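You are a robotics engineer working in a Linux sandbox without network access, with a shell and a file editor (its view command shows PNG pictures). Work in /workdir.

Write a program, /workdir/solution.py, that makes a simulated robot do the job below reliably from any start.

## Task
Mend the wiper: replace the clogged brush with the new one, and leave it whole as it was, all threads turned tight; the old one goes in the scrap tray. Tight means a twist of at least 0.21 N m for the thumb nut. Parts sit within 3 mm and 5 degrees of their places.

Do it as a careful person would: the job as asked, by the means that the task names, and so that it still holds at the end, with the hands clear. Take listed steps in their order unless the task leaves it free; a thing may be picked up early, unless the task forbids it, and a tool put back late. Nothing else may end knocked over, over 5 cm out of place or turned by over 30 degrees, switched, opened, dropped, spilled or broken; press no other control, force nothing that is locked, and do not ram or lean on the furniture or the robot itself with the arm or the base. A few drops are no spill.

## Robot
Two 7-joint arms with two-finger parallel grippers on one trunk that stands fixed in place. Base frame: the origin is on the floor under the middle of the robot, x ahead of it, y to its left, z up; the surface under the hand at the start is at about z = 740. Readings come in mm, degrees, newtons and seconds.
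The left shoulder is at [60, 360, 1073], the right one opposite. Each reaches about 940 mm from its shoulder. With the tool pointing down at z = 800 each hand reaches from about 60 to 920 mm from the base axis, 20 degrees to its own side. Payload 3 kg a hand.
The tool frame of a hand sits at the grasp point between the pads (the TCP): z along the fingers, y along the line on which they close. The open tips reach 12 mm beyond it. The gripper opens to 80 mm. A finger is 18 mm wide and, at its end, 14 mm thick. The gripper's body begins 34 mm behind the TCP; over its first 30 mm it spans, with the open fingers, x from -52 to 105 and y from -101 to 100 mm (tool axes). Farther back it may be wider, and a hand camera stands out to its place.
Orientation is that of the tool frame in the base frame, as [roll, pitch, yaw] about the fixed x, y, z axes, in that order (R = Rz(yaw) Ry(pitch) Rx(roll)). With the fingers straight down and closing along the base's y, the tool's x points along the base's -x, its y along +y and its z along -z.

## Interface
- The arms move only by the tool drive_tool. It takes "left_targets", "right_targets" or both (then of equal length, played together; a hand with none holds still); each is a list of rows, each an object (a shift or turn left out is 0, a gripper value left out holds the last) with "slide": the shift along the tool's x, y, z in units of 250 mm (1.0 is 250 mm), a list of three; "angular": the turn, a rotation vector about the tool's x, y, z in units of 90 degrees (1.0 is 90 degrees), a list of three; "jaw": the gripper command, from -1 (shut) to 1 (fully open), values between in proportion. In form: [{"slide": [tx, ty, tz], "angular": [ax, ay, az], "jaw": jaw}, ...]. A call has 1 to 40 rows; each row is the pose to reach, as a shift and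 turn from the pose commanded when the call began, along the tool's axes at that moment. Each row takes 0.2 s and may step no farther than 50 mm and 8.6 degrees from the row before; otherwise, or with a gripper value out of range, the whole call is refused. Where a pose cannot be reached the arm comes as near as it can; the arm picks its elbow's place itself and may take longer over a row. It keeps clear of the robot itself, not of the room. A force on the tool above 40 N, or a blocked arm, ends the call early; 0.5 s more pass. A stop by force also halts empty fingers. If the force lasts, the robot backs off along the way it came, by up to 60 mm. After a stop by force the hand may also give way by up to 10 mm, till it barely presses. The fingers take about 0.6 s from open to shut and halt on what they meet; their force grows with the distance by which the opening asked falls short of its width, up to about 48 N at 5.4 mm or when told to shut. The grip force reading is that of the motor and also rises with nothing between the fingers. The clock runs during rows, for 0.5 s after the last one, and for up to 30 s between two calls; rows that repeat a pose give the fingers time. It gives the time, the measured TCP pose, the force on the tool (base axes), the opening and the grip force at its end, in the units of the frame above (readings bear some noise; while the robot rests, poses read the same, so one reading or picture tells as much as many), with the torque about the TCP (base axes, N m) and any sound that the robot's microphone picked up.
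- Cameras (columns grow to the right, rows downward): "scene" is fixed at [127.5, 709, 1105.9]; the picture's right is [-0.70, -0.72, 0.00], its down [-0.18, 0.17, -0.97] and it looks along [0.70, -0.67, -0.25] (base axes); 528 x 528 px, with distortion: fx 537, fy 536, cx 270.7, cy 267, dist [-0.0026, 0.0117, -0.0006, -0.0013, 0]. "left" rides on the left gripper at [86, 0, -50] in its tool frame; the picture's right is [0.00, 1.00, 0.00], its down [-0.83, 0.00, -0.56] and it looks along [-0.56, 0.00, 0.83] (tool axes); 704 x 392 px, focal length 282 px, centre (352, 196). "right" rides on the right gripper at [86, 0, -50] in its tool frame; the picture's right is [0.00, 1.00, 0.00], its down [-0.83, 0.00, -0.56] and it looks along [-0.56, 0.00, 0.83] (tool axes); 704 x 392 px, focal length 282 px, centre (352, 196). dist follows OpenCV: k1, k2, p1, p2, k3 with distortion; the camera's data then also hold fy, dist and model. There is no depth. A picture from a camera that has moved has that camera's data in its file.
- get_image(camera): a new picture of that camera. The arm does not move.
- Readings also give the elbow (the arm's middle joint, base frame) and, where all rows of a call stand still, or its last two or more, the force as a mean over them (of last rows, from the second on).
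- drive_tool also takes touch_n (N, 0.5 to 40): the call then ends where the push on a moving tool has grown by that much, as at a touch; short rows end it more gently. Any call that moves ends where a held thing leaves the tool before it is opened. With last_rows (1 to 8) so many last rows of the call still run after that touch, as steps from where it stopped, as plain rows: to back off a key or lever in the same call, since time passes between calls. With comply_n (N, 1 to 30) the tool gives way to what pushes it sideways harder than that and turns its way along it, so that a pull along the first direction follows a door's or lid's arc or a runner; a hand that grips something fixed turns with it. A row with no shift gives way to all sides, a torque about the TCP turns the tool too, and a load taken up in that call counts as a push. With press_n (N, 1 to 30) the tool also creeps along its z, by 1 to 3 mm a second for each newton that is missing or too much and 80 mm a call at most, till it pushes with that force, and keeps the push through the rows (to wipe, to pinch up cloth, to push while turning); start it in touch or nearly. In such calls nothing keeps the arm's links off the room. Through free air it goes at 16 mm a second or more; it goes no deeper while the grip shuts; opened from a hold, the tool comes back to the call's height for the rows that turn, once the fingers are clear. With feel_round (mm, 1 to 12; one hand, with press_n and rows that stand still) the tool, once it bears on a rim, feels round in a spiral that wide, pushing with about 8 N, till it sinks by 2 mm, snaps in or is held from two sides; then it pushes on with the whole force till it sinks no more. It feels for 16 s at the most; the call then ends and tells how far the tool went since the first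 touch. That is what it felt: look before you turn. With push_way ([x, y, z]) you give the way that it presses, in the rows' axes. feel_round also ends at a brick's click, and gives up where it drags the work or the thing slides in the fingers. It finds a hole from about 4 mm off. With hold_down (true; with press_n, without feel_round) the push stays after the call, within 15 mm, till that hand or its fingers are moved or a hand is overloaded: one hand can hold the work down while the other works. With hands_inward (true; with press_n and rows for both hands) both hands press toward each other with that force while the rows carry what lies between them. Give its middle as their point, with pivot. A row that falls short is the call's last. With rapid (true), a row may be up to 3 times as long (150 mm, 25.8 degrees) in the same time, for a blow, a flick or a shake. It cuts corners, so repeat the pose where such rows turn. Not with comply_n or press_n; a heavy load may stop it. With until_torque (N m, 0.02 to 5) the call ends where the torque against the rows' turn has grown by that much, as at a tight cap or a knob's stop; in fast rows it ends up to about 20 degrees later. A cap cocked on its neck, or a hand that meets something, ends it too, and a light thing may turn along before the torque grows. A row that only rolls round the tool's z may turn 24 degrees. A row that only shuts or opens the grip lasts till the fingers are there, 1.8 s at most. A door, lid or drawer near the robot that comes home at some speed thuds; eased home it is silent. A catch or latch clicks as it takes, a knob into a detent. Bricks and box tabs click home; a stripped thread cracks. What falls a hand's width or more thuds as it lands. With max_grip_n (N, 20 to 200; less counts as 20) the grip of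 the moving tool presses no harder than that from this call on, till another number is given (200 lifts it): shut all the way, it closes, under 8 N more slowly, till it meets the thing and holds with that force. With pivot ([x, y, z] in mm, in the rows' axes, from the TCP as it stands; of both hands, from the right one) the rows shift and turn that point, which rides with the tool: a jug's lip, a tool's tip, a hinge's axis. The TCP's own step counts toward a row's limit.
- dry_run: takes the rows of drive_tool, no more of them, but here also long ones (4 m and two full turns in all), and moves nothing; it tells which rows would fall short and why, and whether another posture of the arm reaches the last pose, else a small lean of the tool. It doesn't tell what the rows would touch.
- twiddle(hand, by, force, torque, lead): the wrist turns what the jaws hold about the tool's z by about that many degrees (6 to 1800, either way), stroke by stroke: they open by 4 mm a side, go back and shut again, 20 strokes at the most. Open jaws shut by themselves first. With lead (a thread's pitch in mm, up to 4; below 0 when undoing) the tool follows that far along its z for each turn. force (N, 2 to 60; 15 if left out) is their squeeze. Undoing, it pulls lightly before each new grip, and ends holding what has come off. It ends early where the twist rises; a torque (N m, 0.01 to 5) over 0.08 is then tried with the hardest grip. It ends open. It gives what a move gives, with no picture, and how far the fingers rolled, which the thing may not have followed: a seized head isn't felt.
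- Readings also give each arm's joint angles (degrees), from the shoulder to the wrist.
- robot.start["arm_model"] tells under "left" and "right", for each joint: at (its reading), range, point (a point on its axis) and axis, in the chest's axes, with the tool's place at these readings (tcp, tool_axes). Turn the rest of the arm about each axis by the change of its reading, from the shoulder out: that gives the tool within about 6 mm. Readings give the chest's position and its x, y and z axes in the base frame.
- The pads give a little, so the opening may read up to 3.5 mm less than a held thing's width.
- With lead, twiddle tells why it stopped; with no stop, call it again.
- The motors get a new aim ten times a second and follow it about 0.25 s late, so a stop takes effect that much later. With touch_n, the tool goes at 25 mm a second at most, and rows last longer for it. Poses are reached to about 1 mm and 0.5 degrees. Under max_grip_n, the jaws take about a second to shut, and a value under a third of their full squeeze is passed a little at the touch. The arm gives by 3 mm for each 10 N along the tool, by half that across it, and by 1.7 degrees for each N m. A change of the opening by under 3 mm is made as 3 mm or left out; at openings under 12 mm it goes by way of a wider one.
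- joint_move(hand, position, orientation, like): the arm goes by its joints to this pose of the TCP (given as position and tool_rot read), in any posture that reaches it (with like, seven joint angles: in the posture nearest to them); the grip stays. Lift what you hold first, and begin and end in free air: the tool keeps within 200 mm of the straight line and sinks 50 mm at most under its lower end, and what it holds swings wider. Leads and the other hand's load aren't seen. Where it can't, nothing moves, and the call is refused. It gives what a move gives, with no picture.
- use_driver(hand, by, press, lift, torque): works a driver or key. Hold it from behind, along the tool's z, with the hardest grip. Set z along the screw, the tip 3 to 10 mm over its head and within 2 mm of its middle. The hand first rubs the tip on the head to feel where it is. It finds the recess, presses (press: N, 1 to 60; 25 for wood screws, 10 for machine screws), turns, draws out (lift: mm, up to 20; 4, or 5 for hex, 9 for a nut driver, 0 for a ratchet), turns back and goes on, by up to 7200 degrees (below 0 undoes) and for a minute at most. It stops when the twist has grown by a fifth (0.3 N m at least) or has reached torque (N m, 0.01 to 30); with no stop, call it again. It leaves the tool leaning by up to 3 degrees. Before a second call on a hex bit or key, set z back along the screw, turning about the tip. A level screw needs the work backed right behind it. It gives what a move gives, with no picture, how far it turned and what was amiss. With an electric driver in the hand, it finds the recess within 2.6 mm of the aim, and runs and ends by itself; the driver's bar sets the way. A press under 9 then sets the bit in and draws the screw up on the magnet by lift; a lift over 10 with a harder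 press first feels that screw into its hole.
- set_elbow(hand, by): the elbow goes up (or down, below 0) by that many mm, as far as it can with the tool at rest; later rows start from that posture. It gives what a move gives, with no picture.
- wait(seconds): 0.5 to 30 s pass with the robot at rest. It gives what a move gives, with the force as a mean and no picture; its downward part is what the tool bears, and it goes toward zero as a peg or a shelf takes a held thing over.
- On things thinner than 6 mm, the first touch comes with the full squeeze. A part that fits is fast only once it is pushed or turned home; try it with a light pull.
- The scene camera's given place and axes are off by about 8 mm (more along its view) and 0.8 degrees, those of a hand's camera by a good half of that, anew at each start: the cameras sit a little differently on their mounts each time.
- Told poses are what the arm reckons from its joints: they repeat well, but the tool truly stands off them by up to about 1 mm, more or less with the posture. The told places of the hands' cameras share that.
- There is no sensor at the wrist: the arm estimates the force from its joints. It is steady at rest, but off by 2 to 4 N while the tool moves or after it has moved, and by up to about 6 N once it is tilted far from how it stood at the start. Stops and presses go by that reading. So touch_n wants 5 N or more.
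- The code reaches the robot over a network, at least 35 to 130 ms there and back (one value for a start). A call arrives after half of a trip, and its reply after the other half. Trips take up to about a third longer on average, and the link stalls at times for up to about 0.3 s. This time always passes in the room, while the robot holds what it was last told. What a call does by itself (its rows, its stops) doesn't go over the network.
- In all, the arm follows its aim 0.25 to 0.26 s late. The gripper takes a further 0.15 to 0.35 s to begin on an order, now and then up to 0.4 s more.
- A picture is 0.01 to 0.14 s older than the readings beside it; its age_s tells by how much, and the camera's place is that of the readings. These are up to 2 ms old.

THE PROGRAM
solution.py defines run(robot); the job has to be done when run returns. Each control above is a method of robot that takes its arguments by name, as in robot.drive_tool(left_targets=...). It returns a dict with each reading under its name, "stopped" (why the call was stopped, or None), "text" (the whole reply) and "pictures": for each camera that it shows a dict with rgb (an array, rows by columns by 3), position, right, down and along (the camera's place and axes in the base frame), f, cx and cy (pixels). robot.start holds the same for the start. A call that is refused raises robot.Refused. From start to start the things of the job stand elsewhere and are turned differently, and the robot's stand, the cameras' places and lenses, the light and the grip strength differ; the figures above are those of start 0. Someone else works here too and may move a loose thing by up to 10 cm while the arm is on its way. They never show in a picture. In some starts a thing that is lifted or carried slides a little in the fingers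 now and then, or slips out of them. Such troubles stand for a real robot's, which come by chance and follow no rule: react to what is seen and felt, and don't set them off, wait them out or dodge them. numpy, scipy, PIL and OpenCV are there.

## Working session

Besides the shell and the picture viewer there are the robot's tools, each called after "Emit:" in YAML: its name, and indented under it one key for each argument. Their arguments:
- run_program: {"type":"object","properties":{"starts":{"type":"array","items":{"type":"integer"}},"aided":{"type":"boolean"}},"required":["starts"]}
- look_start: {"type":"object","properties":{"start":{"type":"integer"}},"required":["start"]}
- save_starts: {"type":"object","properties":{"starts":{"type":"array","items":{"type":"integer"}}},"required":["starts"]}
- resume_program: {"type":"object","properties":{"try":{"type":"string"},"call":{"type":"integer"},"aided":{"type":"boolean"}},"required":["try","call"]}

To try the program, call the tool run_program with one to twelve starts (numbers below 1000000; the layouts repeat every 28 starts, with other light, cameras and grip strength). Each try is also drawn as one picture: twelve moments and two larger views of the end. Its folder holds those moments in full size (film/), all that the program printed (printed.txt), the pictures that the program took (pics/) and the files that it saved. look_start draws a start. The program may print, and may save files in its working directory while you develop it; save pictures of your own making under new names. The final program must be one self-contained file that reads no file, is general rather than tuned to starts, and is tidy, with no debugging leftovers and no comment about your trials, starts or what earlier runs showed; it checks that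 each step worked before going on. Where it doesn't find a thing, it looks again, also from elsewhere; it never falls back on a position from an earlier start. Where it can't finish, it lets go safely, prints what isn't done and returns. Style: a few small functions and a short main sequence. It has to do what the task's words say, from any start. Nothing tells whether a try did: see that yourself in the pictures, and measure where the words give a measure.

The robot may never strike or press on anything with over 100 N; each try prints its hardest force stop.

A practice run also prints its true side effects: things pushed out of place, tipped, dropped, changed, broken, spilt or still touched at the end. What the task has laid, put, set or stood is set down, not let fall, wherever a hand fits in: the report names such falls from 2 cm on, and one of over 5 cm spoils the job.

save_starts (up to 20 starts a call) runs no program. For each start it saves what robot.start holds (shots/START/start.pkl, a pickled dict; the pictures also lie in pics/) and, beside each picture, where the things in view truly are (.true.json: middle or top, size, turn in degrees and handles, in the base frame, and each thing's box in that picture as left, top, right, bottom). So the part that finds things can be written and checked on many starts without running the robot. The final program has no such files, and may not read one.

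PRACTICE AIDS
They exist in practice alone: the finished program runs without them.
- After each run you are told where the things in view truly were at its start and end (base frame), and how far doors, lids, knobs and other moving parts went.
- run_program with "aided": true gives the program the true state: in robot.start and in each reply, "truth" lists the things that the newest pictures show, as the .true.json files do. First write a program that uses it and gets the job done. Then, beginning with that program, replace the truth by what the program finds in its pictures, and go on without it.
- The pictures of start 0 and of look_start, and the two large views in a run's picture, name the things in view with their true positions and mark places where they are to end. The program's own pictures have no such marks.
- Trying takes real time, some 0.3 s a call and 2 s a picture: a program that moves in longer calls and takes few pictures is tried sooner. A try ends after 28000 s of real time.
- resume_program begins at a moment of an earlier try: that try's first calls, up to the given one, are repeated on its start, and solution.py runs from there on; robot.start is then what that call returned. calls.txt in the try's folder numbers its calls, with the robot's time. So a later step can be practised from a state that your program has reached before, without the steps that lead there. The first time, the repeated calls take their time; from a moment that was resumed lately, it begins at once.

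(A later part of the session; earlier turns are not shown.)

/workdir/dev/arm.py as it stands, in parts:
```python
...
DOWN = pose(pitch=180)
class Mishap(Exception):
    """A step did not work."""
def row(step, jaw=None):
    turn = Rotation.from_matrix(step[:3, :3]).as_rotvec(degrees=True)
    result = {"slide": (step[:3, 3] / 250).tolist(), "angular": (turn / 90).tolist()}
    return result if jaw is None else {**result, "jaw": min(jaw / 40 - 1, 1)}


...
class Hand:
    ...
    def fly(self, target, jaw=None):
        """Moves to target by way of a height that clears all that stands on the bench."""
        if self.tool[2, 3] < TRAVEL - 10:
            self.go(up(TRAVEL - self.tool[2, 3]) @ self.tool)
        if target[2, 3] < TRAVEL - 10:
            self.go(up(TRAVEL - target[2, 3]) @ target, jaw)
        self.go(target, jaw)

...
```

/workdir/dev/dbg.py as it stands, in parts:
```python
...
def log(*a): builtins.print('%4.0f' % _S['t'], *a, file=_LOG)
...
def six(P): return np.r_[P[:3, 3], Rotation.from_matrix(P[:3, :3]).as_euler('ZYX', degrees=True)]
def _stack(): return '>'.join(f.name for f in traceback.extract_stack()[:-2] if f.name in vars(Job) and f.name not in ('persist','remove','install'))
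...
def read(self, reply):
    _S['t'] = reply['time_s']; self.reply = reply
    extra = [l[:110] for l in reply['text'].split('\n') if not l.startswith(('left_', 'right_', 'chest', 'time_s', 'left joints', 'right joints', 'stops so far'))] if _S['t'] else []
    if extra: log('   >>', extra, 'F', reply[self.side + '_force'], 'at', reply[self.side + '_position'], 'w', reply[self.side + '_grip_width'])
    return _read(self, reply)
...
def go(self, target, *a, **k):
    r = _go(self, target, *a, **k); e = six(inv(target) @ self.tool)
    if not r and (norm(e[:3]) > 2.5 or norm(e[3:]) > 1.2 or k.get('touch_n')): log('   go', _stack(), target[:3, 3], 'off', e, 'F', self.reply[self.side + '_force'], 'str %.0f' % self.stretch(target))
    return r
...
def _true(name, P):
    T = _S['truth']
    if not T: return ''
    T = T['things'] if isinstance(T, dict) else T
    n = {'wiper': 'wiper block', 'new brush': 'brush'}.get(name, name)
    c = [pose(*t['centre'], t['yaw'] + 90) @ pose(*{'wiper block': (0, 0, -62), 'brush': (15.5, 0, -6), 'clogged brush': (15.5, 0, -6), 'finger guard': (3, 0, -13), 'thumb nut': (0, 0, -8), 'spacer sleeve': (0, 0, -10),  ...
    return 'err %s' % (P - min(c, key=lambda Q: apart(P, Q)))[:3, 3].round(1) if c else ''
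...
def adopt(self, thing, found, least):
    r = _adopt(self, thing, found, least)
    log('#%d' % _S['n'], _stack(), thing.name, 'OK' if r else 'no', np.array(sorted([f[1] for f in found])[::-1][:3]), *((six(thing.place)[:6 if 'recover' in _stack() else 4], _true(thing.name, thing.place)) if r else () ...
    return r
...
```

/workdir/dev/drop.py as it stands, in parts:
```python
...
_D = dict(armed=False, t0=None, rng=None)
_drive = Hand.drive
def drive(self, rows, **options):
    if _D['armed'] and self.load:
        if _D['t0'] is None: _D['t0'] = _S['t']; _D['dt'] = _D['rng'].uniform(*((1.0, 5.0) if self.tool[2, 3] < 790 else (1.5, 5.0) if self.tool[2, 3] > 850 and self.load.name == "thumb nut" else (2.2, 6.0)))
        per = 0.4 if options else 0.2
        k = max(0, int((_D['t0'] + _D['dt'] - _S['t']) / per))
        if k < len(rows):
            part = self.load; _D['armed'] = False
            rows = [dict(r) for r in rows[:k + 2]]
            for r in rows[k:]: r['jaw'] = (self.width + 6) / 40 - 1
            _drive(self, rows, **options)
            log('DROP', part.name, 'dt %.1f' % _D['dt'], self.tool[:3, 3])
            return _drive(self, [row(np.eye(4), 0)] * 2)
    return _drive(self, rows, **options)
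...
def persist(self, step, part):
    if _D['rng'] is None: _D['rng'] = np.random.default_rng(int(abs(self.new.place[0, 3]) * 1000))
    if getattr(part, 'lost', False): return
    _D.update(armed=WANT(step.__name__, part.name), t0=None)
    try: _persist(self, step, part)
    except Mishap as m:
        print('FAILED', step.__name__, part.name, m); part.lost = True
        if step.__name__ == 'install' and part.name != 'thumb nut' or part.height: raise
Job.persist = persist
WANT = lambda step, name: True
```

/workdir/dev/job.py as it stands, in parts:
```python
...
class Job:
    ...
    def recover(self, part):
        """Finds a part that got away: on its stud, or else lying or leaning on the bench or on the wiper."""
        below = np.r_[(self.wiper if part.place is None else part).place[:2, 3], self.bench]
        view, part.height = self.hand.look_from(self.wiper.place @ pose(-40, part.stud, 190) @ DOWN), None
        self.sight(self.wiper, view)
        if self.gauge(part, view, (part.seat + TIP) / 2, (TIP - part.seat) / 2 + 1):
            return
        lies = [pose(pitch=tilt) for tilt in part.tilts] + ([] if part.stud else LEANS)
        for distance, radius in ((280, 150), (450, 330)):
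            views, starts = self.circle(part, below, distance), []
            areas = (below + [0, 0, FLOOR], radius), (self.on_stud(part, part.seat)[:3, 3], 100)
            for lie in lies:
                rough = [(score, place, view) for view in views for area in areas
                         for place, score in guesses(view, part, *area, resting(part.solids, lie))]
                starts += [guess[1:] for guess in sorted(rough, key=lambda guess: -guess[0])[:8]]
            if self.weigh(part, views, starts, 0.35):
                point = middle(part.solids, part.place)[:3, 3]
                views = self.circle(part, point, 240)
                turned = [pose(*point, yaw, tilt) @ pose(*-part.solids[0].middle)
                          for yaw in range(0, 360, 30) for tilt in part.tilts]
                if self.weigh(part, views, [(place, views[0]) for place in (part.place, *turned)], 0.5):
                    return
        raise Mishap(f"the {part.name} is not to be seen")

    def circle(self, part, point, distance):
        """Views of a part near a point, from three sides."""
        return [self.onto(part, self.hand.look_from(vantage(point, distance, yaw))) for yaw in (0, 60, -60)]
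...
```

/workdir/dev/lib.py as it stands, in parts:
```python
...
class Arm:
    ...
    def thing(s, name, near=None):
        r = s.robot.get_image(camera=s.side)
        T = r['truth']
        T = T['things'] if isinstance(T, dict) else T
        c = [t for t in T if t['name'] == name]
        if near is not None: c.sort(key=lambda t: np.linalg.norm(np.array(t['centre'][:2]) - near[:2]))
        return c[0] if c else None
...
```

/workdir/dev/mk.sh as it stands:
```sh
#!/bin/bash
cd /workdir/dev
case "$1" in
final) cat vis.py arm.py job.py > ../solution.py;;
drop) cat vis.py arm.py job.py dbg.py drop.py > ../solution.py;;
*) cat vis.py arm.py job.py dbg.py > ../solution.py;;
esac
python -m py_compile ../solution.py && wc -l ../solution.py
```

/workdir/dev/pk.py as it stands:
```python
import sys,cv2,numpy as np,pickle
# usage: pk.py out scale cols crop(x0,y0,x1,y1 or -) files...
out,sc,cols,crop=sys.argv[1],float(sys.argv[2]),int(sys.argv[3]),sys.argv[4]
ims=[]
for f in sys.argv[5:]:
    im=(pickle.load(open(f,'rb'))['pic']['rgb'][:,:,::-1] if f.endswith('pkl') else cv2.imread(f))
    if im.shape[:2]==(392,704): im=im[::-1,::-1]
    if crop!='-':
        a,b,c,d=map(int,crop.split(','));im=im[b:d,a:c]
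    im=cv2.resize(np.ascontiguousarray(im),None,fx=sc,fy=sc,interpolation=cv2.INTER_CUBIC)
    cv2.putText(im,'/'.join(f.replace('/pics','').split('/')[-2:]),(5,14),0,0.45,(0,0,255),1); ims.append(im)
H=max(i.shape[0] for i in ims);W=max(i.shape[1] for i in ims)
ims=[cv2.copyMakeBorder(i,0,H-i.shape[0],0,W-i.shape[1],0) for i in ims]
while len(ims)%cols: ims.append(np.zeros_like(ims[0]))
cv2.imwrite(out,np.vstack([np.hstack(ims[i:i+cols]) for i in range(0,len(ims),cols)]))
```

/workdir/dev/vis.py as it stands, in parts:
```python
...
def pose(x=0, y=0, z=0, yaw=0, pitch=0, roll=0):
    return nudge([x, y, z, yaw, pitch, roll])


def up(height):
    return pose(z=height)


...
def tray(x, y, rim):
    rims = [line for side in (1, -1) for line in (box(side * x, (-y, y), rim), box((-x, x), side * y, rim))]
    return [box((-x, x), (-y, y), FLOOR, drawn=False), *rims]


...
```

```bash
cd /workdir/dev; python - <<'E'
def sub(f,a,b):
    s=open(f).read(); assert s.count(a)==1,(f,a,s.count(a)); open(f,'w').write(s.replace(a,b))
sub('job.py','''                    return
        raise Mishap(f"the {part.name} is not to be seen")

    def circle''','''                    return
        part.place = pose(*below)
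        raise Mishap(f"the {part.name} is not to be seen")

    def circle''')
sub('drop.py',"(self.width + 6) / 40 - 1","min(1, (self.width + 20) / 40 - 1)")
sub('drop.py',"""    _D.update(armed=WANT(step.__name__, part.name), t0=None)
""","""    _D.update(armed=WANT(step.__name__, part.name), t0=None, tumble=False)
    if _D['armed'] and part.stud and (part.name != 'thumb nut' or _D['rng'].random() < 0.75): _D.update(armed=False, tumble=True)
""")
sub('drop.py',"WANT = lambda step, name: True","""_take = Job.take
def take(self, part, goal):
    _take(self, part, goal)
    if _D['tumble']:
        _D['tumble'] = False; r = _D['rng']; h = self.hand
        h.fly(part.tray.place @ pose(r.uniform(-30, 30), r.uniform(-100, -20), 175) @ DOWN)
        h.go(up(-r.uniform(0, 60)) @ h.tool @ pose(pitch=r.uniform(35, 65) * (1 if r.random() < .5 else -1)))
        log('DROP tumble', part.name, six(h.tool @ DOWN))
        _drive(h, [row(np.eye(4), 50)] * 3); _drive(h, [row(np.eye(4), 0)] * 2)
Job.take = take
WANT = lambda step, name: name == 'thumb nut' or 'brush' in name or (name == 'spacer sleeve' and step == 'remove')""")
sub('dbg.py',"*((six(thing.place)[:6 if 'recover' in _stack() else 4], _true(thing.name, thing.place)) if r else ()))","*((six(thing.place)[:4], 'tilt %.0f' % np.degrees(np.arccos(min(1, thing.place[2, 2]))), _true(thing.name, thing.place)) if r else ()))")
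E
cat > ev.sh <<'E'
#!/bin/bash
# ev.sh run : drops and recoveries
grep -E "DROP|PRINT|weigh|   grasp|dropoff|Traceback|Error|END" /workdir/runs/$1/log.txt | sed -E "s/ +/ /g; s/\[ /[/g; s/[a-z_]+>//g; s/(thumb|spacer|finger) //; s/([0-9])\.[0-9]+([] ])/\1\2/4g; s/PRINT (Trouble: the)?//; s/ out of the fingers//" | awk '/weigh/{if(w)print (w~/ no /?w"\n":"")$0; w=(w?"":$0); if($0~/ no /){if(w)print; w=""}; next} /dropoff/{d=$0;next} {if(d)print d; d=""; print}' | cut -c1-130 | head -${2:-70}
E
chmod +x ev.sh; ./mk.sh drop
```

```text
1094 ../solution.py
```

Emit:
run_program:
  starts: [29,37,41,43,45,46]
  aided: true

```text
start 29: the program ran to its end; ended at 2338 s after 1040 calls; force stops 0; side effects: wh worn was dropped, not set down; picture: runs/019_start29/film.png
truly, at the start (base frame, mm): orange flap bar middle [766.0, 50.0, 794.0], turned -90.0 degrees; spacer bar middle [745.0, 50.0, 804.0], turned -90.0 degrees; brush middle [832.0, 363.0, 750.0], turned -100.0 degrees; spacer sleeve middle [745.0, 86.0, 832.0], turned -90.0 degrees; finger guard middle [742.0, 50.0, 855.0], turned -90.0 degrees; thumb nut middle [745.0, 86.0, 855.0], turned -90.0 degrees; thumb nut middle [745.0, 14.0, 855.0], turned -90.0 degrees; clogged brush middle [729.0, 50.0, 816.0], turned -90.0 degrees; scrap top [795.0, -250.0, 744.0], turned -90.0 degrees; parts tray middle [650.0, 320.0, 746.0], turned -90.0 degrees; wiper block middle [745.0, 50.0, 802.0], turned -90.0 degrees; spares tray middle [833.0, 363.0, 747.0], turned -103.0 degrees; scrap tray middle [795.0, -250.0, 755.0], turned -90.0 degrees
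truly, at the end (base frame, mm): orange flap bar middle [787.0, -266.0, 748.0], turned 100.0 degrees; spacer bar middle [809.0, -264.0, 758.0], turned 100.0 degrees; brush middle [728.0, 53.0, 796.0], turned -92.0 degrees; spacer sleeve middle [691.0, 277.0, 754.0], turned 122.0 degrees; spacer sleeve middle [662.0, 243.0, 754.0], turned -105.0 degrees; finger guard middle [648.0, 384.0, 757.0], turned -89.0 degrees; thumb nut middle [633.0, 276.0, 752.0], turned -85.0 degrees; thumb nut middle [592.0, 241.0, 752.0], turned -176.0 degrees; clogged brush middle [759.0, -87.0, 746.0], turned 39.0 degrees; scrap top [793.0, -281.0, 744.0], turned -80.0 degrees; parts tray middle [650.0, 320.0, 746.0], turned -90.0 degrees; scrap tray middle [793.0, -281.0, 755.0], turned -80.0 degrees; spares tray middle [833.0, 363.0, 747.0], turned -103.0 degrees
193 Trouble: the thumb nut slipped out of the fingers.
396 Trouble: the thumb nut slipped out of the fingers.
489 Trouble: the thumb nut does not stand as it should.
658 Trouble: the spacer sleeve slipped out of the fingers.
752 Trouble: the spacer sleeve slipped out of the fingers.
857 Trouble: the clogged brush slipped out of the fingers.
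1009 Trouble: the new brush slipped out of the fingers.
1167 Trouble: the new brush is not where it seemed to be.
1261 Trouble: the new brush has to be set down and gripped anew.
1413 Trouble: the new brush is not where it seemed to be.
1540 Trouble: there is no room for the fingers at the new brush.
1659 Trouble: the new brush is not to be seen.
1775 Trouble: the new brush is not to be seen.
1885 Trouble: the new brush is not to be seen.
1996 Trouble: the new brush is not to be seen.
2107 Trouble: the new brush is not to be seen.
2217 Trouble: the new brush is not to be seen.
2329 Trouble: the new brush is not to be seen.
2329 FAILED install new brush it failed again and again
2329 Stopped: it failed again and again. Not done: put on the new brush; put on the spacer sleeve; put on the spacer sleeve; put on the finger guard; put on the thum

start 37: the program ran to its end; ended at 1739 s after 932 calls; force stops 0; side effects: none; picture: runs/019_start37/film.png
truly, at the start (base frame, mm): orange flap bar middle [766.0, 0.0, 794.0], turned -90.0 degrees; spacer bar middle [745.0, 0.0, 804.0], turned -90.0 degrees; brush middle [807.0, 283.0, 750.0], turned -88.0 degrees; spacer sleeve middle [745.0, 36.0, 832.0], turned -90.0 degrees; spacer sleeve middle [745.0, -36.0, 832.0], turned -90.0 degrees; finger guard middle [742.0, 0.0, 855.0], turned -90.0 degrees; thumb nut middle [745.0, 36.0, 855.0], turned -90.0 degrees; thumb nut middle [745.0, -36.0, 855.0], turned -90.0 degrees; clogged brush middle [729.0, 0.0, 816.0], turned -90.0 degrees; scrap top [795.0, -300.0, 744.0], turned -90.0 degrees; parts tray middle [650.0, 270.0, 746.0], turned -90.0 degrees; scrap tray middle [795.0, -300.0, 755.0], turned -90.0 degrees; spares tray middle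 [808.0, 284.0, 747.0], turned -91.0 degrees; wiper block middle [745.0, 0.0, 802.0], turned -90.0 degrees
truly, at the end (base frame, mm): orange flap bar middle [766.0, 4.0, 794.0], turned -83.0 degrees; spacer bar middle [745.0, 1.0, 804.0], turned -83.0 degrees; brush middle [729.0, -1.0, 816.0], turned -83.0 degrees; spacer sleeve middle [740.0, 37.0, 832.0], turned 54.0 degrees; spacer sleeve middle [749.0, -34.0, 832.0], turned -164.0 degrees; finger guard middle [742.0, 1.0, 855.0], turned -83.0 degrees; thumb nut middle [749.0, -34.0, 855.0], turned 25.0 degrees; thumb nut middle [740.0, 37.0, 855.0], turned -157.0 degrees; clogged brush middle [795.0, -300.0, 750.0], turned -90.0 degrees; scrap top [795.0, -300.0, 744.0], turned -90.0 degrees; parts tray middle [658.0, 243.0, 753.0], turned -100.0 degrees; scrap tray middle [795.0, -300.0, 755.0], turned -90.0 degrees; spares tray middle [810.0, 279.0, 747.0], turned -91.0 degrees
179 Trouble: the thumb nut slipped out of the fingers.
207 Trouble: the thumb nut slipped out of the fingers.
237 Trouble: the thumb nut does not come off.
405 Trouble: the thumb nut slipped out of the fingers.
550 Trouble: the spacer sleeve slipped out of the fingers.
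640 Trouble: the spacer sleeve slipped out of the fingers.
738 Trouble: the clogged brush slipped out of the fingers.
806 Trouble: the new brush slipped out of the fingers.
1069 Trouble: the thumb nut slipped out of the fingers.
1334 Trouble: the thumb nut is not to be seen.
1389 Trouble: the thumb nut is not to be seen.
1483 Trouble: the thumb nut slipped out of the fingers.
1733 The wiper is mended.

start 41: the program ran to its end; ended at 2506 s after 1164 calls; force stops 0; side effects: wh nut0 on the floor; wh nut0 was dropped, not set down; wh brush was dropped, not set down; wh nut1 was dropped, not set down; picture: runs/019_start41/film.png
truly, at the start (base frame, mm): orange flap bar middle [766.0, 0.0, 794.0], turned -90.0 degrees; spacer bar middle [745.0, 0.0, 804.0], turned -90.0 degrees; brush middle [858.0, 256.0, 750.0], turned -80.0 degrees; finger guard middle [742.0, 0.0, 855.0], turned -90.0 degrees; thumb nut middle [745.0, 36.0, 855.0], turned -90.0 degrees; thumb nut middle [745.0, -36.0, 855.0], turned -90.0 degrees; clogged brush middle [729.0, 0.0, 816.0], turned -90.0 degrees; scrap top [795.0, -300.0, 744.0], turned -90.0 degrees; wiper block middle [745.0, 0.0, 802.0], turned -90.0 degrees; parts tray middle [650.0, 270.0, 746.0], turned -90.0 degrees; scrap tray middle [795.0, -300.0, 755.0], turned -90.0 degrees
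truly, at the end (base frame, mm): orange flap bar middle [766.0, 0.0, 794.0], turned -90.0 degrees; spacer bar middle [745.0, 0.0, 804.0], turned -90.0 degrees; brush middle [729.0, 0.0, 816.0], turned -90.0 degrees; spacer sleeve middle [745.0, 36.0, 832.0], turned -110.0 degrees; spacer sleeve middle [745.0, -36.0, 832.0], turned -165.0 degrees; finger guard middle [741.0, -1.0, 855.0], turned -90.0 degrees; thumb nut middle [744.0, -36.0, 855.0], turned -91.0 degrees; clogged brush middle [795.0, -300.0, 750.0], turned -90.0 degrees; scrap top [795.0, -300.0, 744.0], turned -90.0 degrees; parts tray middle [650.0, 270.0, 746.0], turned -90.0 degrees; scrap tray middle [795.0, -300.0, 755.0], turned -90.0 degrees
190 Trouble: the thumb nut slipped out of the fingers.
247 Trouble: there is no room for the fingers at the thumb nut.
340 Trouble: the thumb nut is not to be seen.
395 Trouble: there is no room for the fingers at the thumb nut.
488 Trouble: the thumb nut is not to be seen.
583 Trouble: the thumb nut is not to be seen.
659 Trouble: the thumb nut is not to be seen.
712 Trouble: there is no room for the fingers at the thumb nut.
827 Trouble: the thumb nut is not to be seen.
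881 Trouble: there is no room for the fingers at the thumb nut.
956 Trouble: there is no room for the fingers at the thumb nut.
1076 Trouble: the thumb nut is not to be seen.
1076 FAILED remove thumb nut it failed again and again
1215 Trouble: the thumb nut slipped out of the fingers.
1325 Trouble: the thumb nut does not stand as it should.
1443 Trouble: the spacer sleeve slipped out of the fingers.
1525 Trouble: the spacer sleeve slipped out of the fingers.
1595 Trouble: there is no room for the fingers at the spacer sleeve.
1659 Trouble: there is no room for the fingers at the spacer sleeve.
1804 Trouble: the clogged brush slipped out of the fingers.
1912 Trouble: the new brush slipped out of the fingers.
2140 Trouble: the thumb nut slipped out of the fingers.
2260 Trouble: the thumb nut does not go down the stud.
2500 The wiper is mended.

start 43: the program ran to its end; ended at 2368 s after 1091 calls; force stops 0; side effects: wh nut0 was dropped, not set down; wh worn was dropped, not set down; wh nut1 was dropped, not set down; picture: runs/019_start43/film.png
truly, at the start (base frame, mm): orange flap bar middle [766.0, -50.0, 794.0], turned -90.0 degrees; spacer bar middle [745.0, -50.0, 804.0], turned -90.0 degrees; brush middle [823.0, 169.0, 750.0], turned -82.0 degrees; finger guard middle [742.0, -50.0, 855.0], turned -90.0 degrees; thumb nut middle [745.0, -14.0, 855.0], turned -90.0 degrees; thumb nut middle [745.0, -86.0, 855.0], turned -90.0 degrees; clogged brush middle [729.0, -50.0, 816.0], turned -90.0 degrees; scrap top [795.0, -350.0, 744.0], turned -90.0 degrees; parts tray middle [650.0, 220.0, 746.0], turned -90.0 degrees; scrap tray middle [795.0, -350.0, 755.0], turned -90.0 degrees; wiper block middle [745.0, -50.0, 802.0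], turned -90.0 degrees
truly, at the end (base frame, mm): orange flap bar middle [767.0, -50.0, 794.0], turned -90.0 degrees; spacer bar middle [745.0, -50.0, 804.0], turned -90.0 degrees; brush middle [730.0, -50.0, 816.0], turned -90.0 degrees; spacer sleeve middle [745.0, -86.0, 832.0], turned -115.0 degrees; finger guard middle [742.0, -50.0, 855.0], turned -90.0 degrees; thumb nut middle [754.0, 108.0, 752.0], turned 2.0 degrees; thumb nut middle [603.0, 140.0, 755.0], turned 159.0 degrees; clogged brush middle [795.0, -350.0, 750.0], turned 90.0 degrees; scrap top [795.0, -350.0, 744.0], turned -90.0 degrees; parts tray middle [651.0, 219.0, 746.0], turned -90.0 degrees; scrap tray middle [795.0, -350.0, 755.0], turned -90.0 degrees
176 Trouble: the thumb nut slipped out of the fingers.
214 Trouble: there is no room for the fingers at the thumb nut.
280 Trouble: there is no room for the fingers at the thumb nut.
347 Trouble: there is no room for the fingers at the thumb nut.
413 Trouble: there is no room for the fingers at the thumb nut.
479 Trouble: there is no room for the fingers at the thumb nut.
547 Trouble: there is no room for the fingers at the thumb nut.
616 Trouble: there is no room for the fingers at the thumb nut.
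683 Trouble: there is no room for the fingers at the thumb nut.
750 Trouble: there is no room for the fingers at the thumb nut.
818 Trouble: there is no room for the fingers at the thumb nut.
886 Trouble: there is no room for the fingers at the thumb nut.
886 FAILED remove thumb nut it failed again and again
1028 Trouble: the thumb nut slipped out of the fingers.
1150 Trouble: the spacer sleeve slipped out of the fingers.
1238 Trouble: the spacer sleeve slipped out of the fingers.
1364 Trouble: the clogged brush slipped out of the fingers.
1483 Trouble: the new brush slipped out of the fingers.
1711 Trouble: the thumb nut slipped out of the fingers.
1768 Trouble: the thumb nut has to be set down and gripped anew.
1784 Trouble: the thumb nut does not stand as it should.
1837 Trouble: the thumb nut has to be set down and gripped anew.
1850 Trouble: the thumb nut does not stand as it should.
1924 Trouble: the thumb nut is not to be seen.
2004 Trouble: the thumb nut is not to be seen.
2066 Trouble: the thumb nut is not to be seen.
2142 Trouble: the thumb nut is not to be seen.
2205 Trouble: the thumb nut is not to be seen.
2280 Trouble: the thumb nut is not to be seen.
2358 Trouble: the thumb nut is not to be seen.
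2358 FAILED install thumb nut it failed again and again
2358 The wiper is mended.

start 45: the program ran to its end; ended at 2034 s after 958 calls; force stops 1, the hardest at 42 N; side effects: wh guard is still touched; wh parts was dropped, not set down; wh nut0 was dropped, not set down; wh nut1 was dropped, not set down; picture: runs/019_start45/film.png
truly, at the start (base frame, mm): orange flap bar middle [766.0, 0.0, 794.0], turned -90.0 degrees; spacer bar middle [745.0, 0.0, 804.0], turned -90.0 degrees; brush middle [834.0, 318.0, 750.0], turned -80.0 degrees; finger guard middle [742.0, 0.0, 855.0], turned -90.0 degrees; thumb nut middle [745.0, 36.0, 855.0], turned -90.0 degrees; thumb nut middle [745.0, -36.0, 855.0], turned -90.0 degrees; clogged brush middle [729.0, 0.0, 816.0], turned -90.0 degrees; scrap top [795.0, -300.0, 744.0], turned -90.0 degrees; parts tray middle [650.0, 270.0, 746.0], turned -90.0 degrees; spares tray middle [835.0, 319.0, 747.0], turned -83.0 degrees; wiper block middle [745.0, 0.0, 802.0], turned -90.0 degrees
truly, at the end (base frame, mm): orange flap bar middle [767.0, 0.0, 794.0], turned -90.0 degrees; spacer bar middle [745.0, 0.0, 804.0], turned -90.0 degrees; brush middle [834.0, 318.0, 750.0], turned -80.0 degrees; spacer sleeve middle [745.0, 36.0, 832.0], turned -90.0 degrees; spacer sleeve middle [745.0, -36.0, 832.0], turned -90.0 degrees; finger guard middle [579.0, 311.0, 970.0], turned 130.0 degrees; thumb nut middle [601.0, 252.0, 759.0], turned -127.0 degrees; thumb nut middle [658.0, 127.0, 760.0], turned 145.0 degrees; clogged brush middle [730.0, 0.0, 816.0], turned -90.0 degrees; scrap top [795.0, -300.0, 744.0], turned -90.0 degrees; parts tray middle [709.0, 176.0, 756.0], turned -17.0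 degrees; spares tray middle [835.0, 319.0, 747.0], turned -83.0 degrees; scrap tray middle [795.0, -300.0, 755.0], turned -90.0 degrees; wiper block middle [745.0, 0.0, 802.0], turned -90.0 degrees
.
790 Trouble: the parts tray is not to be seen.
810 Trouble: the parts tray is not to be seen.
825 Trouble: the thumb nut slipped out of the fingers.
825 FAILED remove thumb nut it failed again and again
826 Trouble: the left arm was stopped (stopped in row 1 (left hand): the held thing left the tool; the commanded pose is now the measured one).
944 Trouble: the thumb nut slipped out of the fingers.
996 Trouble: there is no room for the fingers at the thumb nut.
1062 Trouble: there is no room for the fingers at the thumb nut.
1212 Trouble: the parts tray is not to be seen.
1258 Trouble: the parts tray is not to be seen.
1305 Trouble: the parts tray is not to be seen.
1351 Trouble: the parts tray is not to be seen.
1398 Trouble: the parts tray is not to be seen.
1442 Trouble: the parts tray is not to be seen.
1486 Trouble: the parts tray is not to be seen.
1528 Trouble: the parts tray is not to be seen.
1528 FAILED remove thumb nut it failed again and again
1532 Trouble: the thumb nut slipped out of the fingers.
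1569 Trouble: the parts tray is not to be seen.
1589 Trouble: the parts tray is not to be seen.
1610 Trouble: the parts tray is not to be seen.
1631 Trouble: the parts tray is not to be seen.
1651 Trouble: the parts tray is not to be seen.
1672 Trouble: the parts tray is not to be seen.
1692 Trouble: the parts tray is not to be seen.
1713 Trouble: the parts tray is not to be seen.
1734 Trouble: the parts tray is not to be seen.
1755 Trouble: the parts tray is not to be seen.
1776 Trouble: the parts tray is not to be seen.
1776 FAILED remove finger guard it failed again and again
1784 Trouble: the fingers do not get to the spacer sleeve.
1804 Trouble: the parts tray is not to be seen.
1825 Trouble: the parts tray is not to be seen.
1846 Trouble: the parts tray is not to be seen.
1866 Trouble: the parts tray is not to be seen.
1887 Trouble: the parts tray is not to be seen.
1908 Trouble: the parts tray is not to be seen.
1928 Trouble: the parts tray is not to be seen.
1949 Trouble: the parts tray is not to be seen.
1970 Trouble: the parts tray is not to be seen.
1991 Trouble: the parts tray is not to be seen.
2013 Trouble: the parts tray is not to be seen.
2013 FAILED remove spacer sleeve it failed again and again
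2013 Stopped: it failed again and again. Not done: take off the spacer sleeve; take off the spacer sleeve; take off the clogged brush; put on the new brush; put on t
2034 The hand could not be taken clear: the parts tray is not to be seen.

start 46: the program ran to its end; ended at 3078 s after 1481 calls; force stops 0; side effects: wh brush was dropped, not set down; wh nut0 was dropped, not set down; picture: runs/019_start46/film.png
truly, at the start (base frame, mm): orange flap bar middle [766.0, 50.0, 794.0], turned -90.0 degrees; spacer bar middle [745.0, 50.0, 804.0], turned -90.0 degrees; brush middle [822.0, 369.0, 750.0], turned -76.0 degrees; spacer sleeve middle [745.0, 86.0, 832.0], turned -90.0 degrees; finger guard middle [742.0, 50.0, 855.0], turned -90.0 degrees; thumb nut middle [745.0, 86.0, 855.0], turned -90.0 degrees; thumb nut middle [745.0, 14.0, 855.0], turned -90.0 degrees; clogged brush middle [729.0, 50.0, 816.0], turned -90.0 degrees; scrap top [795.0, -250.0, 744.0], turned -90.0 degrees; parts tray middle [650.0, 320.0, 746.0], turned -90.0 degrees; spares tray middle [824.0, 370.0, 747.0], turned -79.0 degrees; scrap tray middle [795.0, -250.0, 755.0], turned -90.0 degrees; wiper block middle [745.0, 50.0, 802.0], turned -90.0 degrees
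truly, at the end (base frame, mm): orange flap bar middle [767.0, 51.0, 794.0], turned -88.0 degrees; spacer bar middle [746.0, 50.0, 804.0], turned -88.0 degrees; brush middle [730.0, 49.0, 816.0], turned -88.0 degrees; spacer sleeve middle [688.0, 289.0, 756.0], turned 55.0 degrees; finger guard middle [743.0, 49.0, 855.0], turned -88.0 degrees; thumb nut middle [744.0, 85.0, 855.0], turned 55.0 degrees; thumb nut middle [746.0, 14.0, 854.0], turned 68.0 degrees; clogged brush middle [798.0, -249.0, 750.0], turned 90.0 degrees; scrap top [795.0, -250.0, 744.0], turned -90.0 degrees; parts tray middle [650.0, 320.0, 746.0], turned -90.0 degrees; spares tray middle [824.0, 370.0, 747.0], turned -80.0 degrees; scrap tray middle [795.0, -250.0, 755.0], turned -90.0 degrees
189 Trouble: the thumb nut slipped out of the fingers.
264 Trouble: the thumb nut does not stand as it should.
458 Trouble: the thumb nut slipped out of the fingers.
548 Trouble: the spacer sleeve slipped out of the fingers.
614 Trouble: the spacer sleeve does not stand as it should.
698 Trouble: the spacer sleeve slipped out of the fingers.
732 Trouble: there is no room for the fingers at the spacer sleeve.
796 Trouble: there is no room for the fingers at the spacer sleeve.
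859 Trouble: there is no room for the fingers at the spacer sleeve.
923 Trouble: there is no room for the fingers at the spacer sleeve.
986 Trouble: there is no room for the fingers at the spacer sleeve.
1053 Trouble: there is no room for the fingers at the spacer sleeve.
1117 Trouble: there is no room for the fingers at the spacer sleeve.
1180 Trouble: there is no room for the fingers at the spacer sleeve.
1244 Trouble: there is no room for the fingers at the spacer sleeve.
1308 Trouble: there is no room for the fingers at the spacer sleeve.
1372 Trouble: there is no room for the fingers at the spacer sleeve.
1372 FAILED remove spacer sleeve it failed again and again
1426 Trouble: the clogged brush slipped out of the fingers.
1498 Trouble: the clogged brush slipped out of the fingers.
1570 Trouble: the fingers missed the clogged brush.
1646 Trouble: the fingers missed the clogged brush.
1718 Trouble: the fingers missed the clogged brush.
1790 Trouble: the fingers missed the clogged brush.
1909 Trouble: the new brush slipped out of the fingers.
2086 Trouble: the finger guard is not down on its seat.
2183 Trouble: the finger guard is not down on its seat.
2281 Trouble: the finger guard is not down on its seat.
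2381 Trouble: the finger guard is not down on its seat.
2498 Trouble: the thumb nut slipped out of the fingers.
2746 Trouble: the thumb nut slipped out of the fingers.
2818 Trouble: the thumb nut has to be set down and gripped anew.
2831 Trouble: the thumb nut does not stand as it should.
3072 The wiper is mended.
```

```bash
cd /workdir; awk '$1>=850 && $1<=925' runs/019_start29/log.txt | sed -E "s/ +/ /g; s/\[ /[/g; s/[a-z_]+>//g" | cut -c1-150 | head -24; echo; dev/ev.sh 019_start45 14; awk '$1>=200 && $1<=300' runs/019_start45/log.txt | sed -E "s/ +/ /g; s/\[ /[/g; s/[a-z_]+>//g" | cut -c1-150 | head -24
```

```text
 852 go take [713.9 50.3 886.55] off [0.23 -0. 0.25 0. -0.1 -0. ] F [-0.8, 2.8, -0.7] str 627
 855 DROP clogged brush dt 4.7 [729.1 -19.4 915.6]
 857 PRINT Trouble: the clogged brush slipped out of the fingers.
 866 #94 sight wiper OK [0.65] [743.52 50.4 738.95 -0.81] tilt 0 err [-0.5 0.4 -1.1]
 866 #94 gauge clogged brush 0.20 False tcp [-39.48 -0.41 189.85]
 878 #97 weigh clogged brush OK [0.81 0.68 0.68] [743.06 50.68 797.02 179.18] tilt 1 err [-6.2 125.6 57. ]
 911 #100 weigh clogged brush OK [0.82 0.81 0.79] [743.22 50.66 797.05 179.07] tilt 1 err [-6. 125.6 57.1]
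 911 grasp clogged brush [26.63 -51.86 13.1 73.99 37.16 -25.41] 24 tool [742.21 -1.15 809.29 -90.27 39.84 1.04] cpu 10

 187 DROP tumble nut [649.8 227.1 873.2 -0 -48 0]
 191  nut slipped.
 226 #30 weigh nut OK [0.68 0.68 0.68] [705 249. 759 177] tilt 179 err [-1. 0. 15]
 226 grasp nut [4.14 0.06 16.24 180. -45. 180. ] 27 tool [701 249 760 177 45 0] cpu 27
 266  fingers do not get to the nut.
 308 #38 weigh nut OK [0.68 0.68 0.68] [705 249 759 27] tilt 179 err [-1 0 15]
 308 grasp nut [4.17 0.05 16.24 -180. -45. -180. ] 27 tool [701 249 760 177 45 0] cpu 21
 348  fingers do not get to the nut.
 389 #46 weigh nut OK [0.68 0.68 0.68] [705 248 759 147] tilt 180 err [-1 -0. 15]
 389 grasp nut [4.2 0.01 16.24 180. -45. 180. ] 27 tool [701 249 760 177 45 0] cpu 27
 431  fingers do not get to the nut.
 472 #54 weigh nut OK [0.66 0.66 0.66] [706 249. 758 61] tilt 179 err [-0 0. 14]
 472 grasp nut [3.52 0.09 16.91 180. -35. 180. ] 27 tool [706 245 761 -88 34 1. ] cpu 45
 516 dropoff nut [-8.67 -0. 22.39 -180. 69. -180. ] tool [624.38 225 770 -0 -34. -0. ] cpu 1
 207 #27 weigh thumb nut OK [0.63 0.63 0.63] [705.75 248.98 759.45 -173.77] tilt 178 err [-1.2 -0. 15.4]
 226 #30 weigh thumb nut OK [0.68 0.68 0.68] [705.96 249. 759.31 177.27] tilt 179 err [-1. 0. 15.3]
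 226 grasp thumb nut [4.14 0.06 16.24 180. -45. 180. ] 27 tool [701.8 249.16 760.98 177.84 45.99 0.81] cpu 27
 264 #31 sight thumb nut OK [0.76] [705.92 248.91 759.08 -4.81] tilt 179 err [-1.1 -0.1 15.1]
 265 >> ['left hand out of reach, approached as far as the arm can: row 2 (row 2: joint 6 at its end (1 is at the should'] F [0.6, -0.6, 0.2] at [702.
 265 go take [701.76 249.21 785.76] off [13.79 0.34 -12.41 -0.73 -0.17 0.36] F [0.6, -0.6, 0.2] str 487
 266 >> ['left hand out of reach, approached as far as the arm can: row 1 (row 1: joint 6 at its end (1 is at the should'] F [-0.4, -1.2, 1.0] at [702
 266 go take [701.76 249.21 760.76] off [29.86 1.22 -27.29 -0.38 -0.28 0.7 ] F [-0.4, -1.2, 1.0] str 498
 266 PRINT Trouble: the fingers do not get to the thumb nut.
 276 #32 sight wiper OK [0.71] [744.31 0.4 738.62 -0.09] tilt 0 err [-0.7 0.4 -1.4]
 276 #32 gauge thumb nut 0.13 False tcp [-40.08 0.12 190.34]
 288 #35 weigh thumb nut OK [0.67 0.66 0.66] [705.9 249.15 759.41 -174.73] tilt 179 err [-1.1 0.2 15.4]
```

```bash
cd /workdir; export OMP_NUM_THREADS=1 OPENBLAS_NUM_THREADS=1; dev/ev.sh 019_start43 200 | awk '$1<290 || $1>1700' | head -44; echo; dev/ev.sh 019_start46 200 | awk '($1>690 && $1<740) || ($1>1400 && $1<1650) || $1>2700'
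```

```text
 172 DROP tumble nut [625.3 123.5 889.1 0 -58 -0]
 176  nut slipped.
 214 #29 weigh nut OK [0.64 0.64 0.64] [757 112 744 -153] tilt 46 err [3 4 0]
 214 re is no room for the fingers at the nut.
 280 #36 weigh nut OK [0.65 0.65 0.65] [757 111 744 -162] tilt 47 err [3 4. 0]
 280 re is no room for the fingers at the nut.
1710 DROP nut dt 2.2 [604.2 143. 915.4]
1711  nut slipped.
1744 #192 weigh nut OK [0.6 0.6 0.6] [604 101 762 -70] tilt 160 err [0 3 14]
1744 grasp nut [6.59 -0.51 15.49 180. -50. 180. ] 27 tool [605 96 765 -74 30 -5 ] cpu 7
1768  nut has to be set down and gripped anew.
1776 dropoff nut [-8.49 0.01 19.92 -178 81. -178 ] tool [596 141 770 0 -33 -0] cpu 1
1784  nut does not stand as it should.
1818 #201 weigh nut OK [0.51 0.5 0.42] [595 141 756 93] tilt 91 err [-8 1 6]
1818 grasp nut [5.8 -0. 4.45 -0. -75. 0. ] 27 tool [605.46 141 762 -1 15 -2] cpu 1
1837  nut has to be set down and gripped anew.
1842 dropoff nut [-8.09 0. 7.53 0.08 48. 0] tool [600 141 761 0 -28 0] cpu 0
1850  nut does not stand as it should.
1886 #210 weigh nut no [0.03 0. -0. ]
1924 #216 weigh nut no [-0.05 -0.09 -0.1 ]
1924  nut is not to be seen.
1963 #223 weigh nut no [0.34 0.32 0.32]
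2004 #229 weigh nut no [-0.03 -0.07 -0.1 ]
2004  nut is not to be seen.
2044 #236 weigh nut no [0.06 0.03 -0. ]
2066 #239 weigh nut no [0.5 0.49 0.47]
2066  nut is not to be seen.
2103 #246 weigh nut no [0.06 0.02 -0.02]
2142 #252 weigh nut no [-0.02 -0.03 -0.05]
2142  nut is not to be seen.
2184 #259 weigh nut no [0.48 0.47 0.32]
2205 #262 weigh nut no [0.52 0.51 0.45]
2205  nut is not to be seen.
2243 #269 weigh nut no [0.05 0.04 0.02]
2280 #275 weigh nut no [0.01 -0.02 -0.05]
2280  nut is not to be seen.
2320 #282 weigh nut no [0.49 0.48 0.48]
2358 #288 weigh nut no [-0.03 -0.06 -0.07]
2358  nut is not to be seen.
2358 FAILED install nut it failed again and again
2358 The wiper is mended.
2368 END cpu 990

 695 DROP tumble sleeve [658.3 273.4 871.1 0 51 0]
 698  sleeve slipped.
 732 #87 weigh sleeve OK [0.6 0.6 0.6] [669 273 754 40] tilt 89 err [-7. 8 9. ]
 732 re is no room for the fingers at the sleeve.
1424 DROP clogged brush dt 3.8 [725.9 4.5 915]
1426  clogged brush slipped.
1479 #165 weigh clogged brush OK [0.83 0.83 0.73] [664 39 743 -177] tilt 22 err [-28 -0 -6]
1479 grasp clogged brush [0.48 0. -0.98 0. -5. 0. ] 49.5 tool [685 40 769 2 -7 0] cpu 1
1498  clogged brush slipped.
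1548 #173 weigh clogged brush OK [0.64 0.63 0.63] [637 40 738 -1] tilt 2 err [-30 1 -1]
1548 grasp clogged brush [1.27 -0. -1.83 0. -5. -0. ] 49.5 tool [608 41 755. 178 16 -0] cpu 0
1570  fingers missed the clogged brush.
1624 #181 weigh clogged brush OK [0.64 0.64 0.64] [637 40 739 -1] tilt 2 err [-31. 1 -1. ]
1624 grasp clogged brush [0.74 -0. -1.86 -0. 0. 0. ] 49.5 tool [607 41 755 178 21 -0] cpu 0
1646  fingers missed the clogged brush.
2743 DROP tumble nut [677.8 262.8 876.8 -0 46 -0. ]
2746  nut slipped.
2782 #330 weigh nut OK [0.57 0.56 0.55] [647 213 756 -108] tilt 90 err [-6 3. 7. ]
2782 grasp nut [11.98 0. 5.52 0. -85. -0. ] 27 tool [655.95 210 768 -16 5 0. ] cpu 18
2818  nut has to be set down and gripped anew.
2824 dropoff nut [-8.38 0.02 11.42 0 54. 0] tool [598 242 767 -0 -31 -0] cpu 0
2831  nut does not stand as it should.
2864 #339 weigh nut OK [0.61 0.61 0.6 ] [594 243 743 31] tilt 0 err [0 1 -0]
3072 The wiper is mended.
3078 END cpu 1041
```

```bash
cd /workdir; export OMP_NUM_THREADS=1 OPENBLAS_NUM_THREADS=1; R=runs/019_start; python dev/pk.py /tmp/a.png 1 3 130,20,574,330 ${R}43/p027* ${R}43/p199* ${R}43/p260* ${R}46/p085* ${R}46/p171* ${R}46/p163*
```

```text
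(no output)
```

View /tmp/a.png

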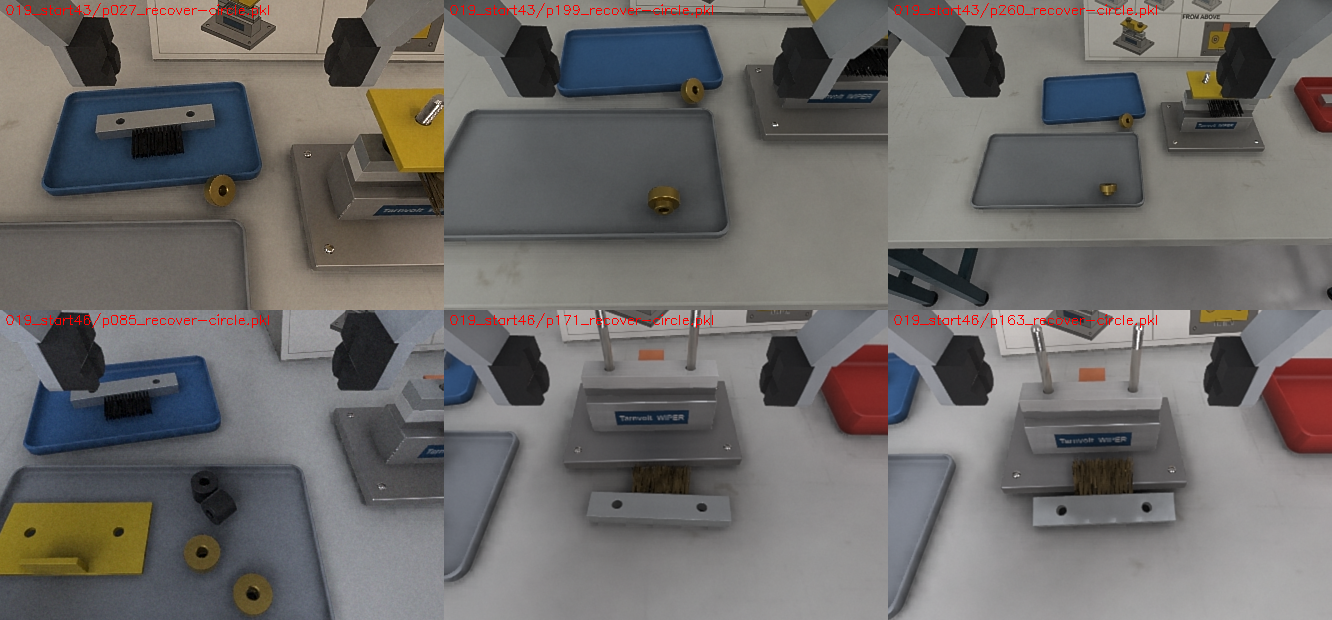

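```bash
cd /workdir; export OMP_NUM_THREADS=1 OPENBLAS_NUM_THREADS=1; dev/ev.sh 019_start37 200 | cut -c1-120 | grep -v slipped | head -32; grep -E "parts tray OK" runs/019_start37/log.txt | sed -E "s/ +/ /g; s/\[ /[/g; s/[a-z_]+>//g" | cut -c1-90 | tail -5;  grep weigh runs/019_start43/log.txt | awk '$1>1850 && $1<2010' | sed -E "s/ +/ /g; s/\[ /[/g; s/[a-z_]+>//g" | cut -c1-130
```

```text
 205 DROP nut dt 3.4 [742.7 36.4 882]
 237  nut does not come off.
 402 DROP tumble nut [674.4 160.4 889. 1.8 -52 -0]
 442 #50 weigh nut OK [0.62 0.62 0.62] [707 159 742 115] tilt 0 err [0 -1 -1]
 480 dropoff nut [0. 0. 7.7 90. 0. 0. ] tool [611.13 179.87 766 80 0. -0. ] cpu 3
 546 DROP tumble sleeve [637.6 204.4 896.2 -9 45 -0]
 585 #65 weigh sleeve OK [0.67 0.67 0.67] [616 208 747 -177] tilt 6 err [1 -0 -0]
 585 grasp sleeve [0.1 0.05 -0.99 0. 0. 0. ] 23 tool [614 208 764 -162 5 2] cpu 2
 637 DROP tumble sleeve [627.4 160.7 895.2 -10 -39 -0]
 676 #76 weigh sleeve OK [0.63 0.63 0.63] [639 158 750 117. ] tilt 7 err [1 -0 -1. ]
 736 DROP clogged brush dt 2.7 [714.2 -3.7 885. ]
 788 grasp new brush [0.34 -0. -0.94 -0. 0. 0. ] 49.5 tool [795 283 760 -178 20. -0. ] cpu 0
 804 DROP new brush dt 1.7 [792.9 283.1 869. ]
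 865 #92 weigh new brush OK [0.78 0.78 0.73] [822 284 743 1] tilt 2 err [0 0 -0]
 865 grasp new brush [0.74 0.01 -1.86 -0. 0. 0. ] 49 tool [792 283 760 -178 21 0] cpu 0
1066 DROP tumble nut [651.4 164. 870.6 -10.6 35 -0]
1105 #135 weigh nut OK [0.52 0.52 0.52] [637 165 750 -178] tilt 4 err [0. -0 -0]
1334  nut is not to be seen.
1348 #162 weigh nut no [0.29 0.28 0.26]
1389 #168 weigh nut no [0.07 0.06 0.05]
1389  nut is not to be seen.
1416 #172 weigh nut no [0.33 0.25 0.23]
1453 #178 weigh nut OK [0.58 0.58 0.58] [618 354 744 60] tilt 7 err [0 -1. -1]
1520 #186 weigh nut OK [0.55 0.55 0.54] [647 164 756 171] tilt 52 err [6 -1. 2]
1534 grasp nut [0.52 0. 0.02 -0. -5. 0. ] 27 tool [636.22 165 766 171 47 -0] cpu 0
1733 The wiper is mended.
1739 END cpu 250
 480 #52 sight parts tray OK [0.56 0.56 0.55] [668.6 251.44 739.96 -9.41] tilt 0 err [6.6 
 490 #53 sight parts tray OK [0.77] [668.67 246.64 739.96 -9.43] tilt 0 err [6.7 -1.4 -8. 
 518 #56 sight parts tray OK [0.79] [668.9 248.3 739.96 -9.23] tilt 0 err [6.9 0.3 -8. ]
 610 #67 sight parts tray OK [0.76] [669.26 242.9 739.96 -10.16] tilt 0 err [7.3 -5.1 -8. 
 704 #78 sight parts tray OK [0.61 0.56 0.46] [671.47 244.76 739.96 -10.46] tilt 0 err [9.
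1869 #207 weigh thumb nut OK [0.62 0.62 0.49] [687.55 -146.18 849.13 -177.8 ] tilt 148 err [-66.4 -254.2 105.1]
1886 #210 weigh thumb nut no [0.03 0. -0. ]
1906 #213 weigh thumb nut OK [0.51 0.5 0.48] [838.21 -101.96 756.59 -3.73] tilt 40 err [84.2 -210. 12.6]
1924 #216 weigh thumb nut no [-0.05 -0.09 -0.1 ]
1946 #220 weigh thumb nut OK [0.62 0.62 0.61] [598.62 141.8 758.46 -168.84] tilt 155 err [-4.4 1.8 11.5]
1963 #223 weigh thumb nut no [0.34 0.32 0.32]
1984 #226 weigh thumb nut OK [0.63 0.51 0.5 ] [838.18 -95.72 758.51 3.86] tilt 45 err [84.2 -203.7 14.5]
2004 #229 weigh thumb nut no [-0.03 -0.07 -0.1 ]
```

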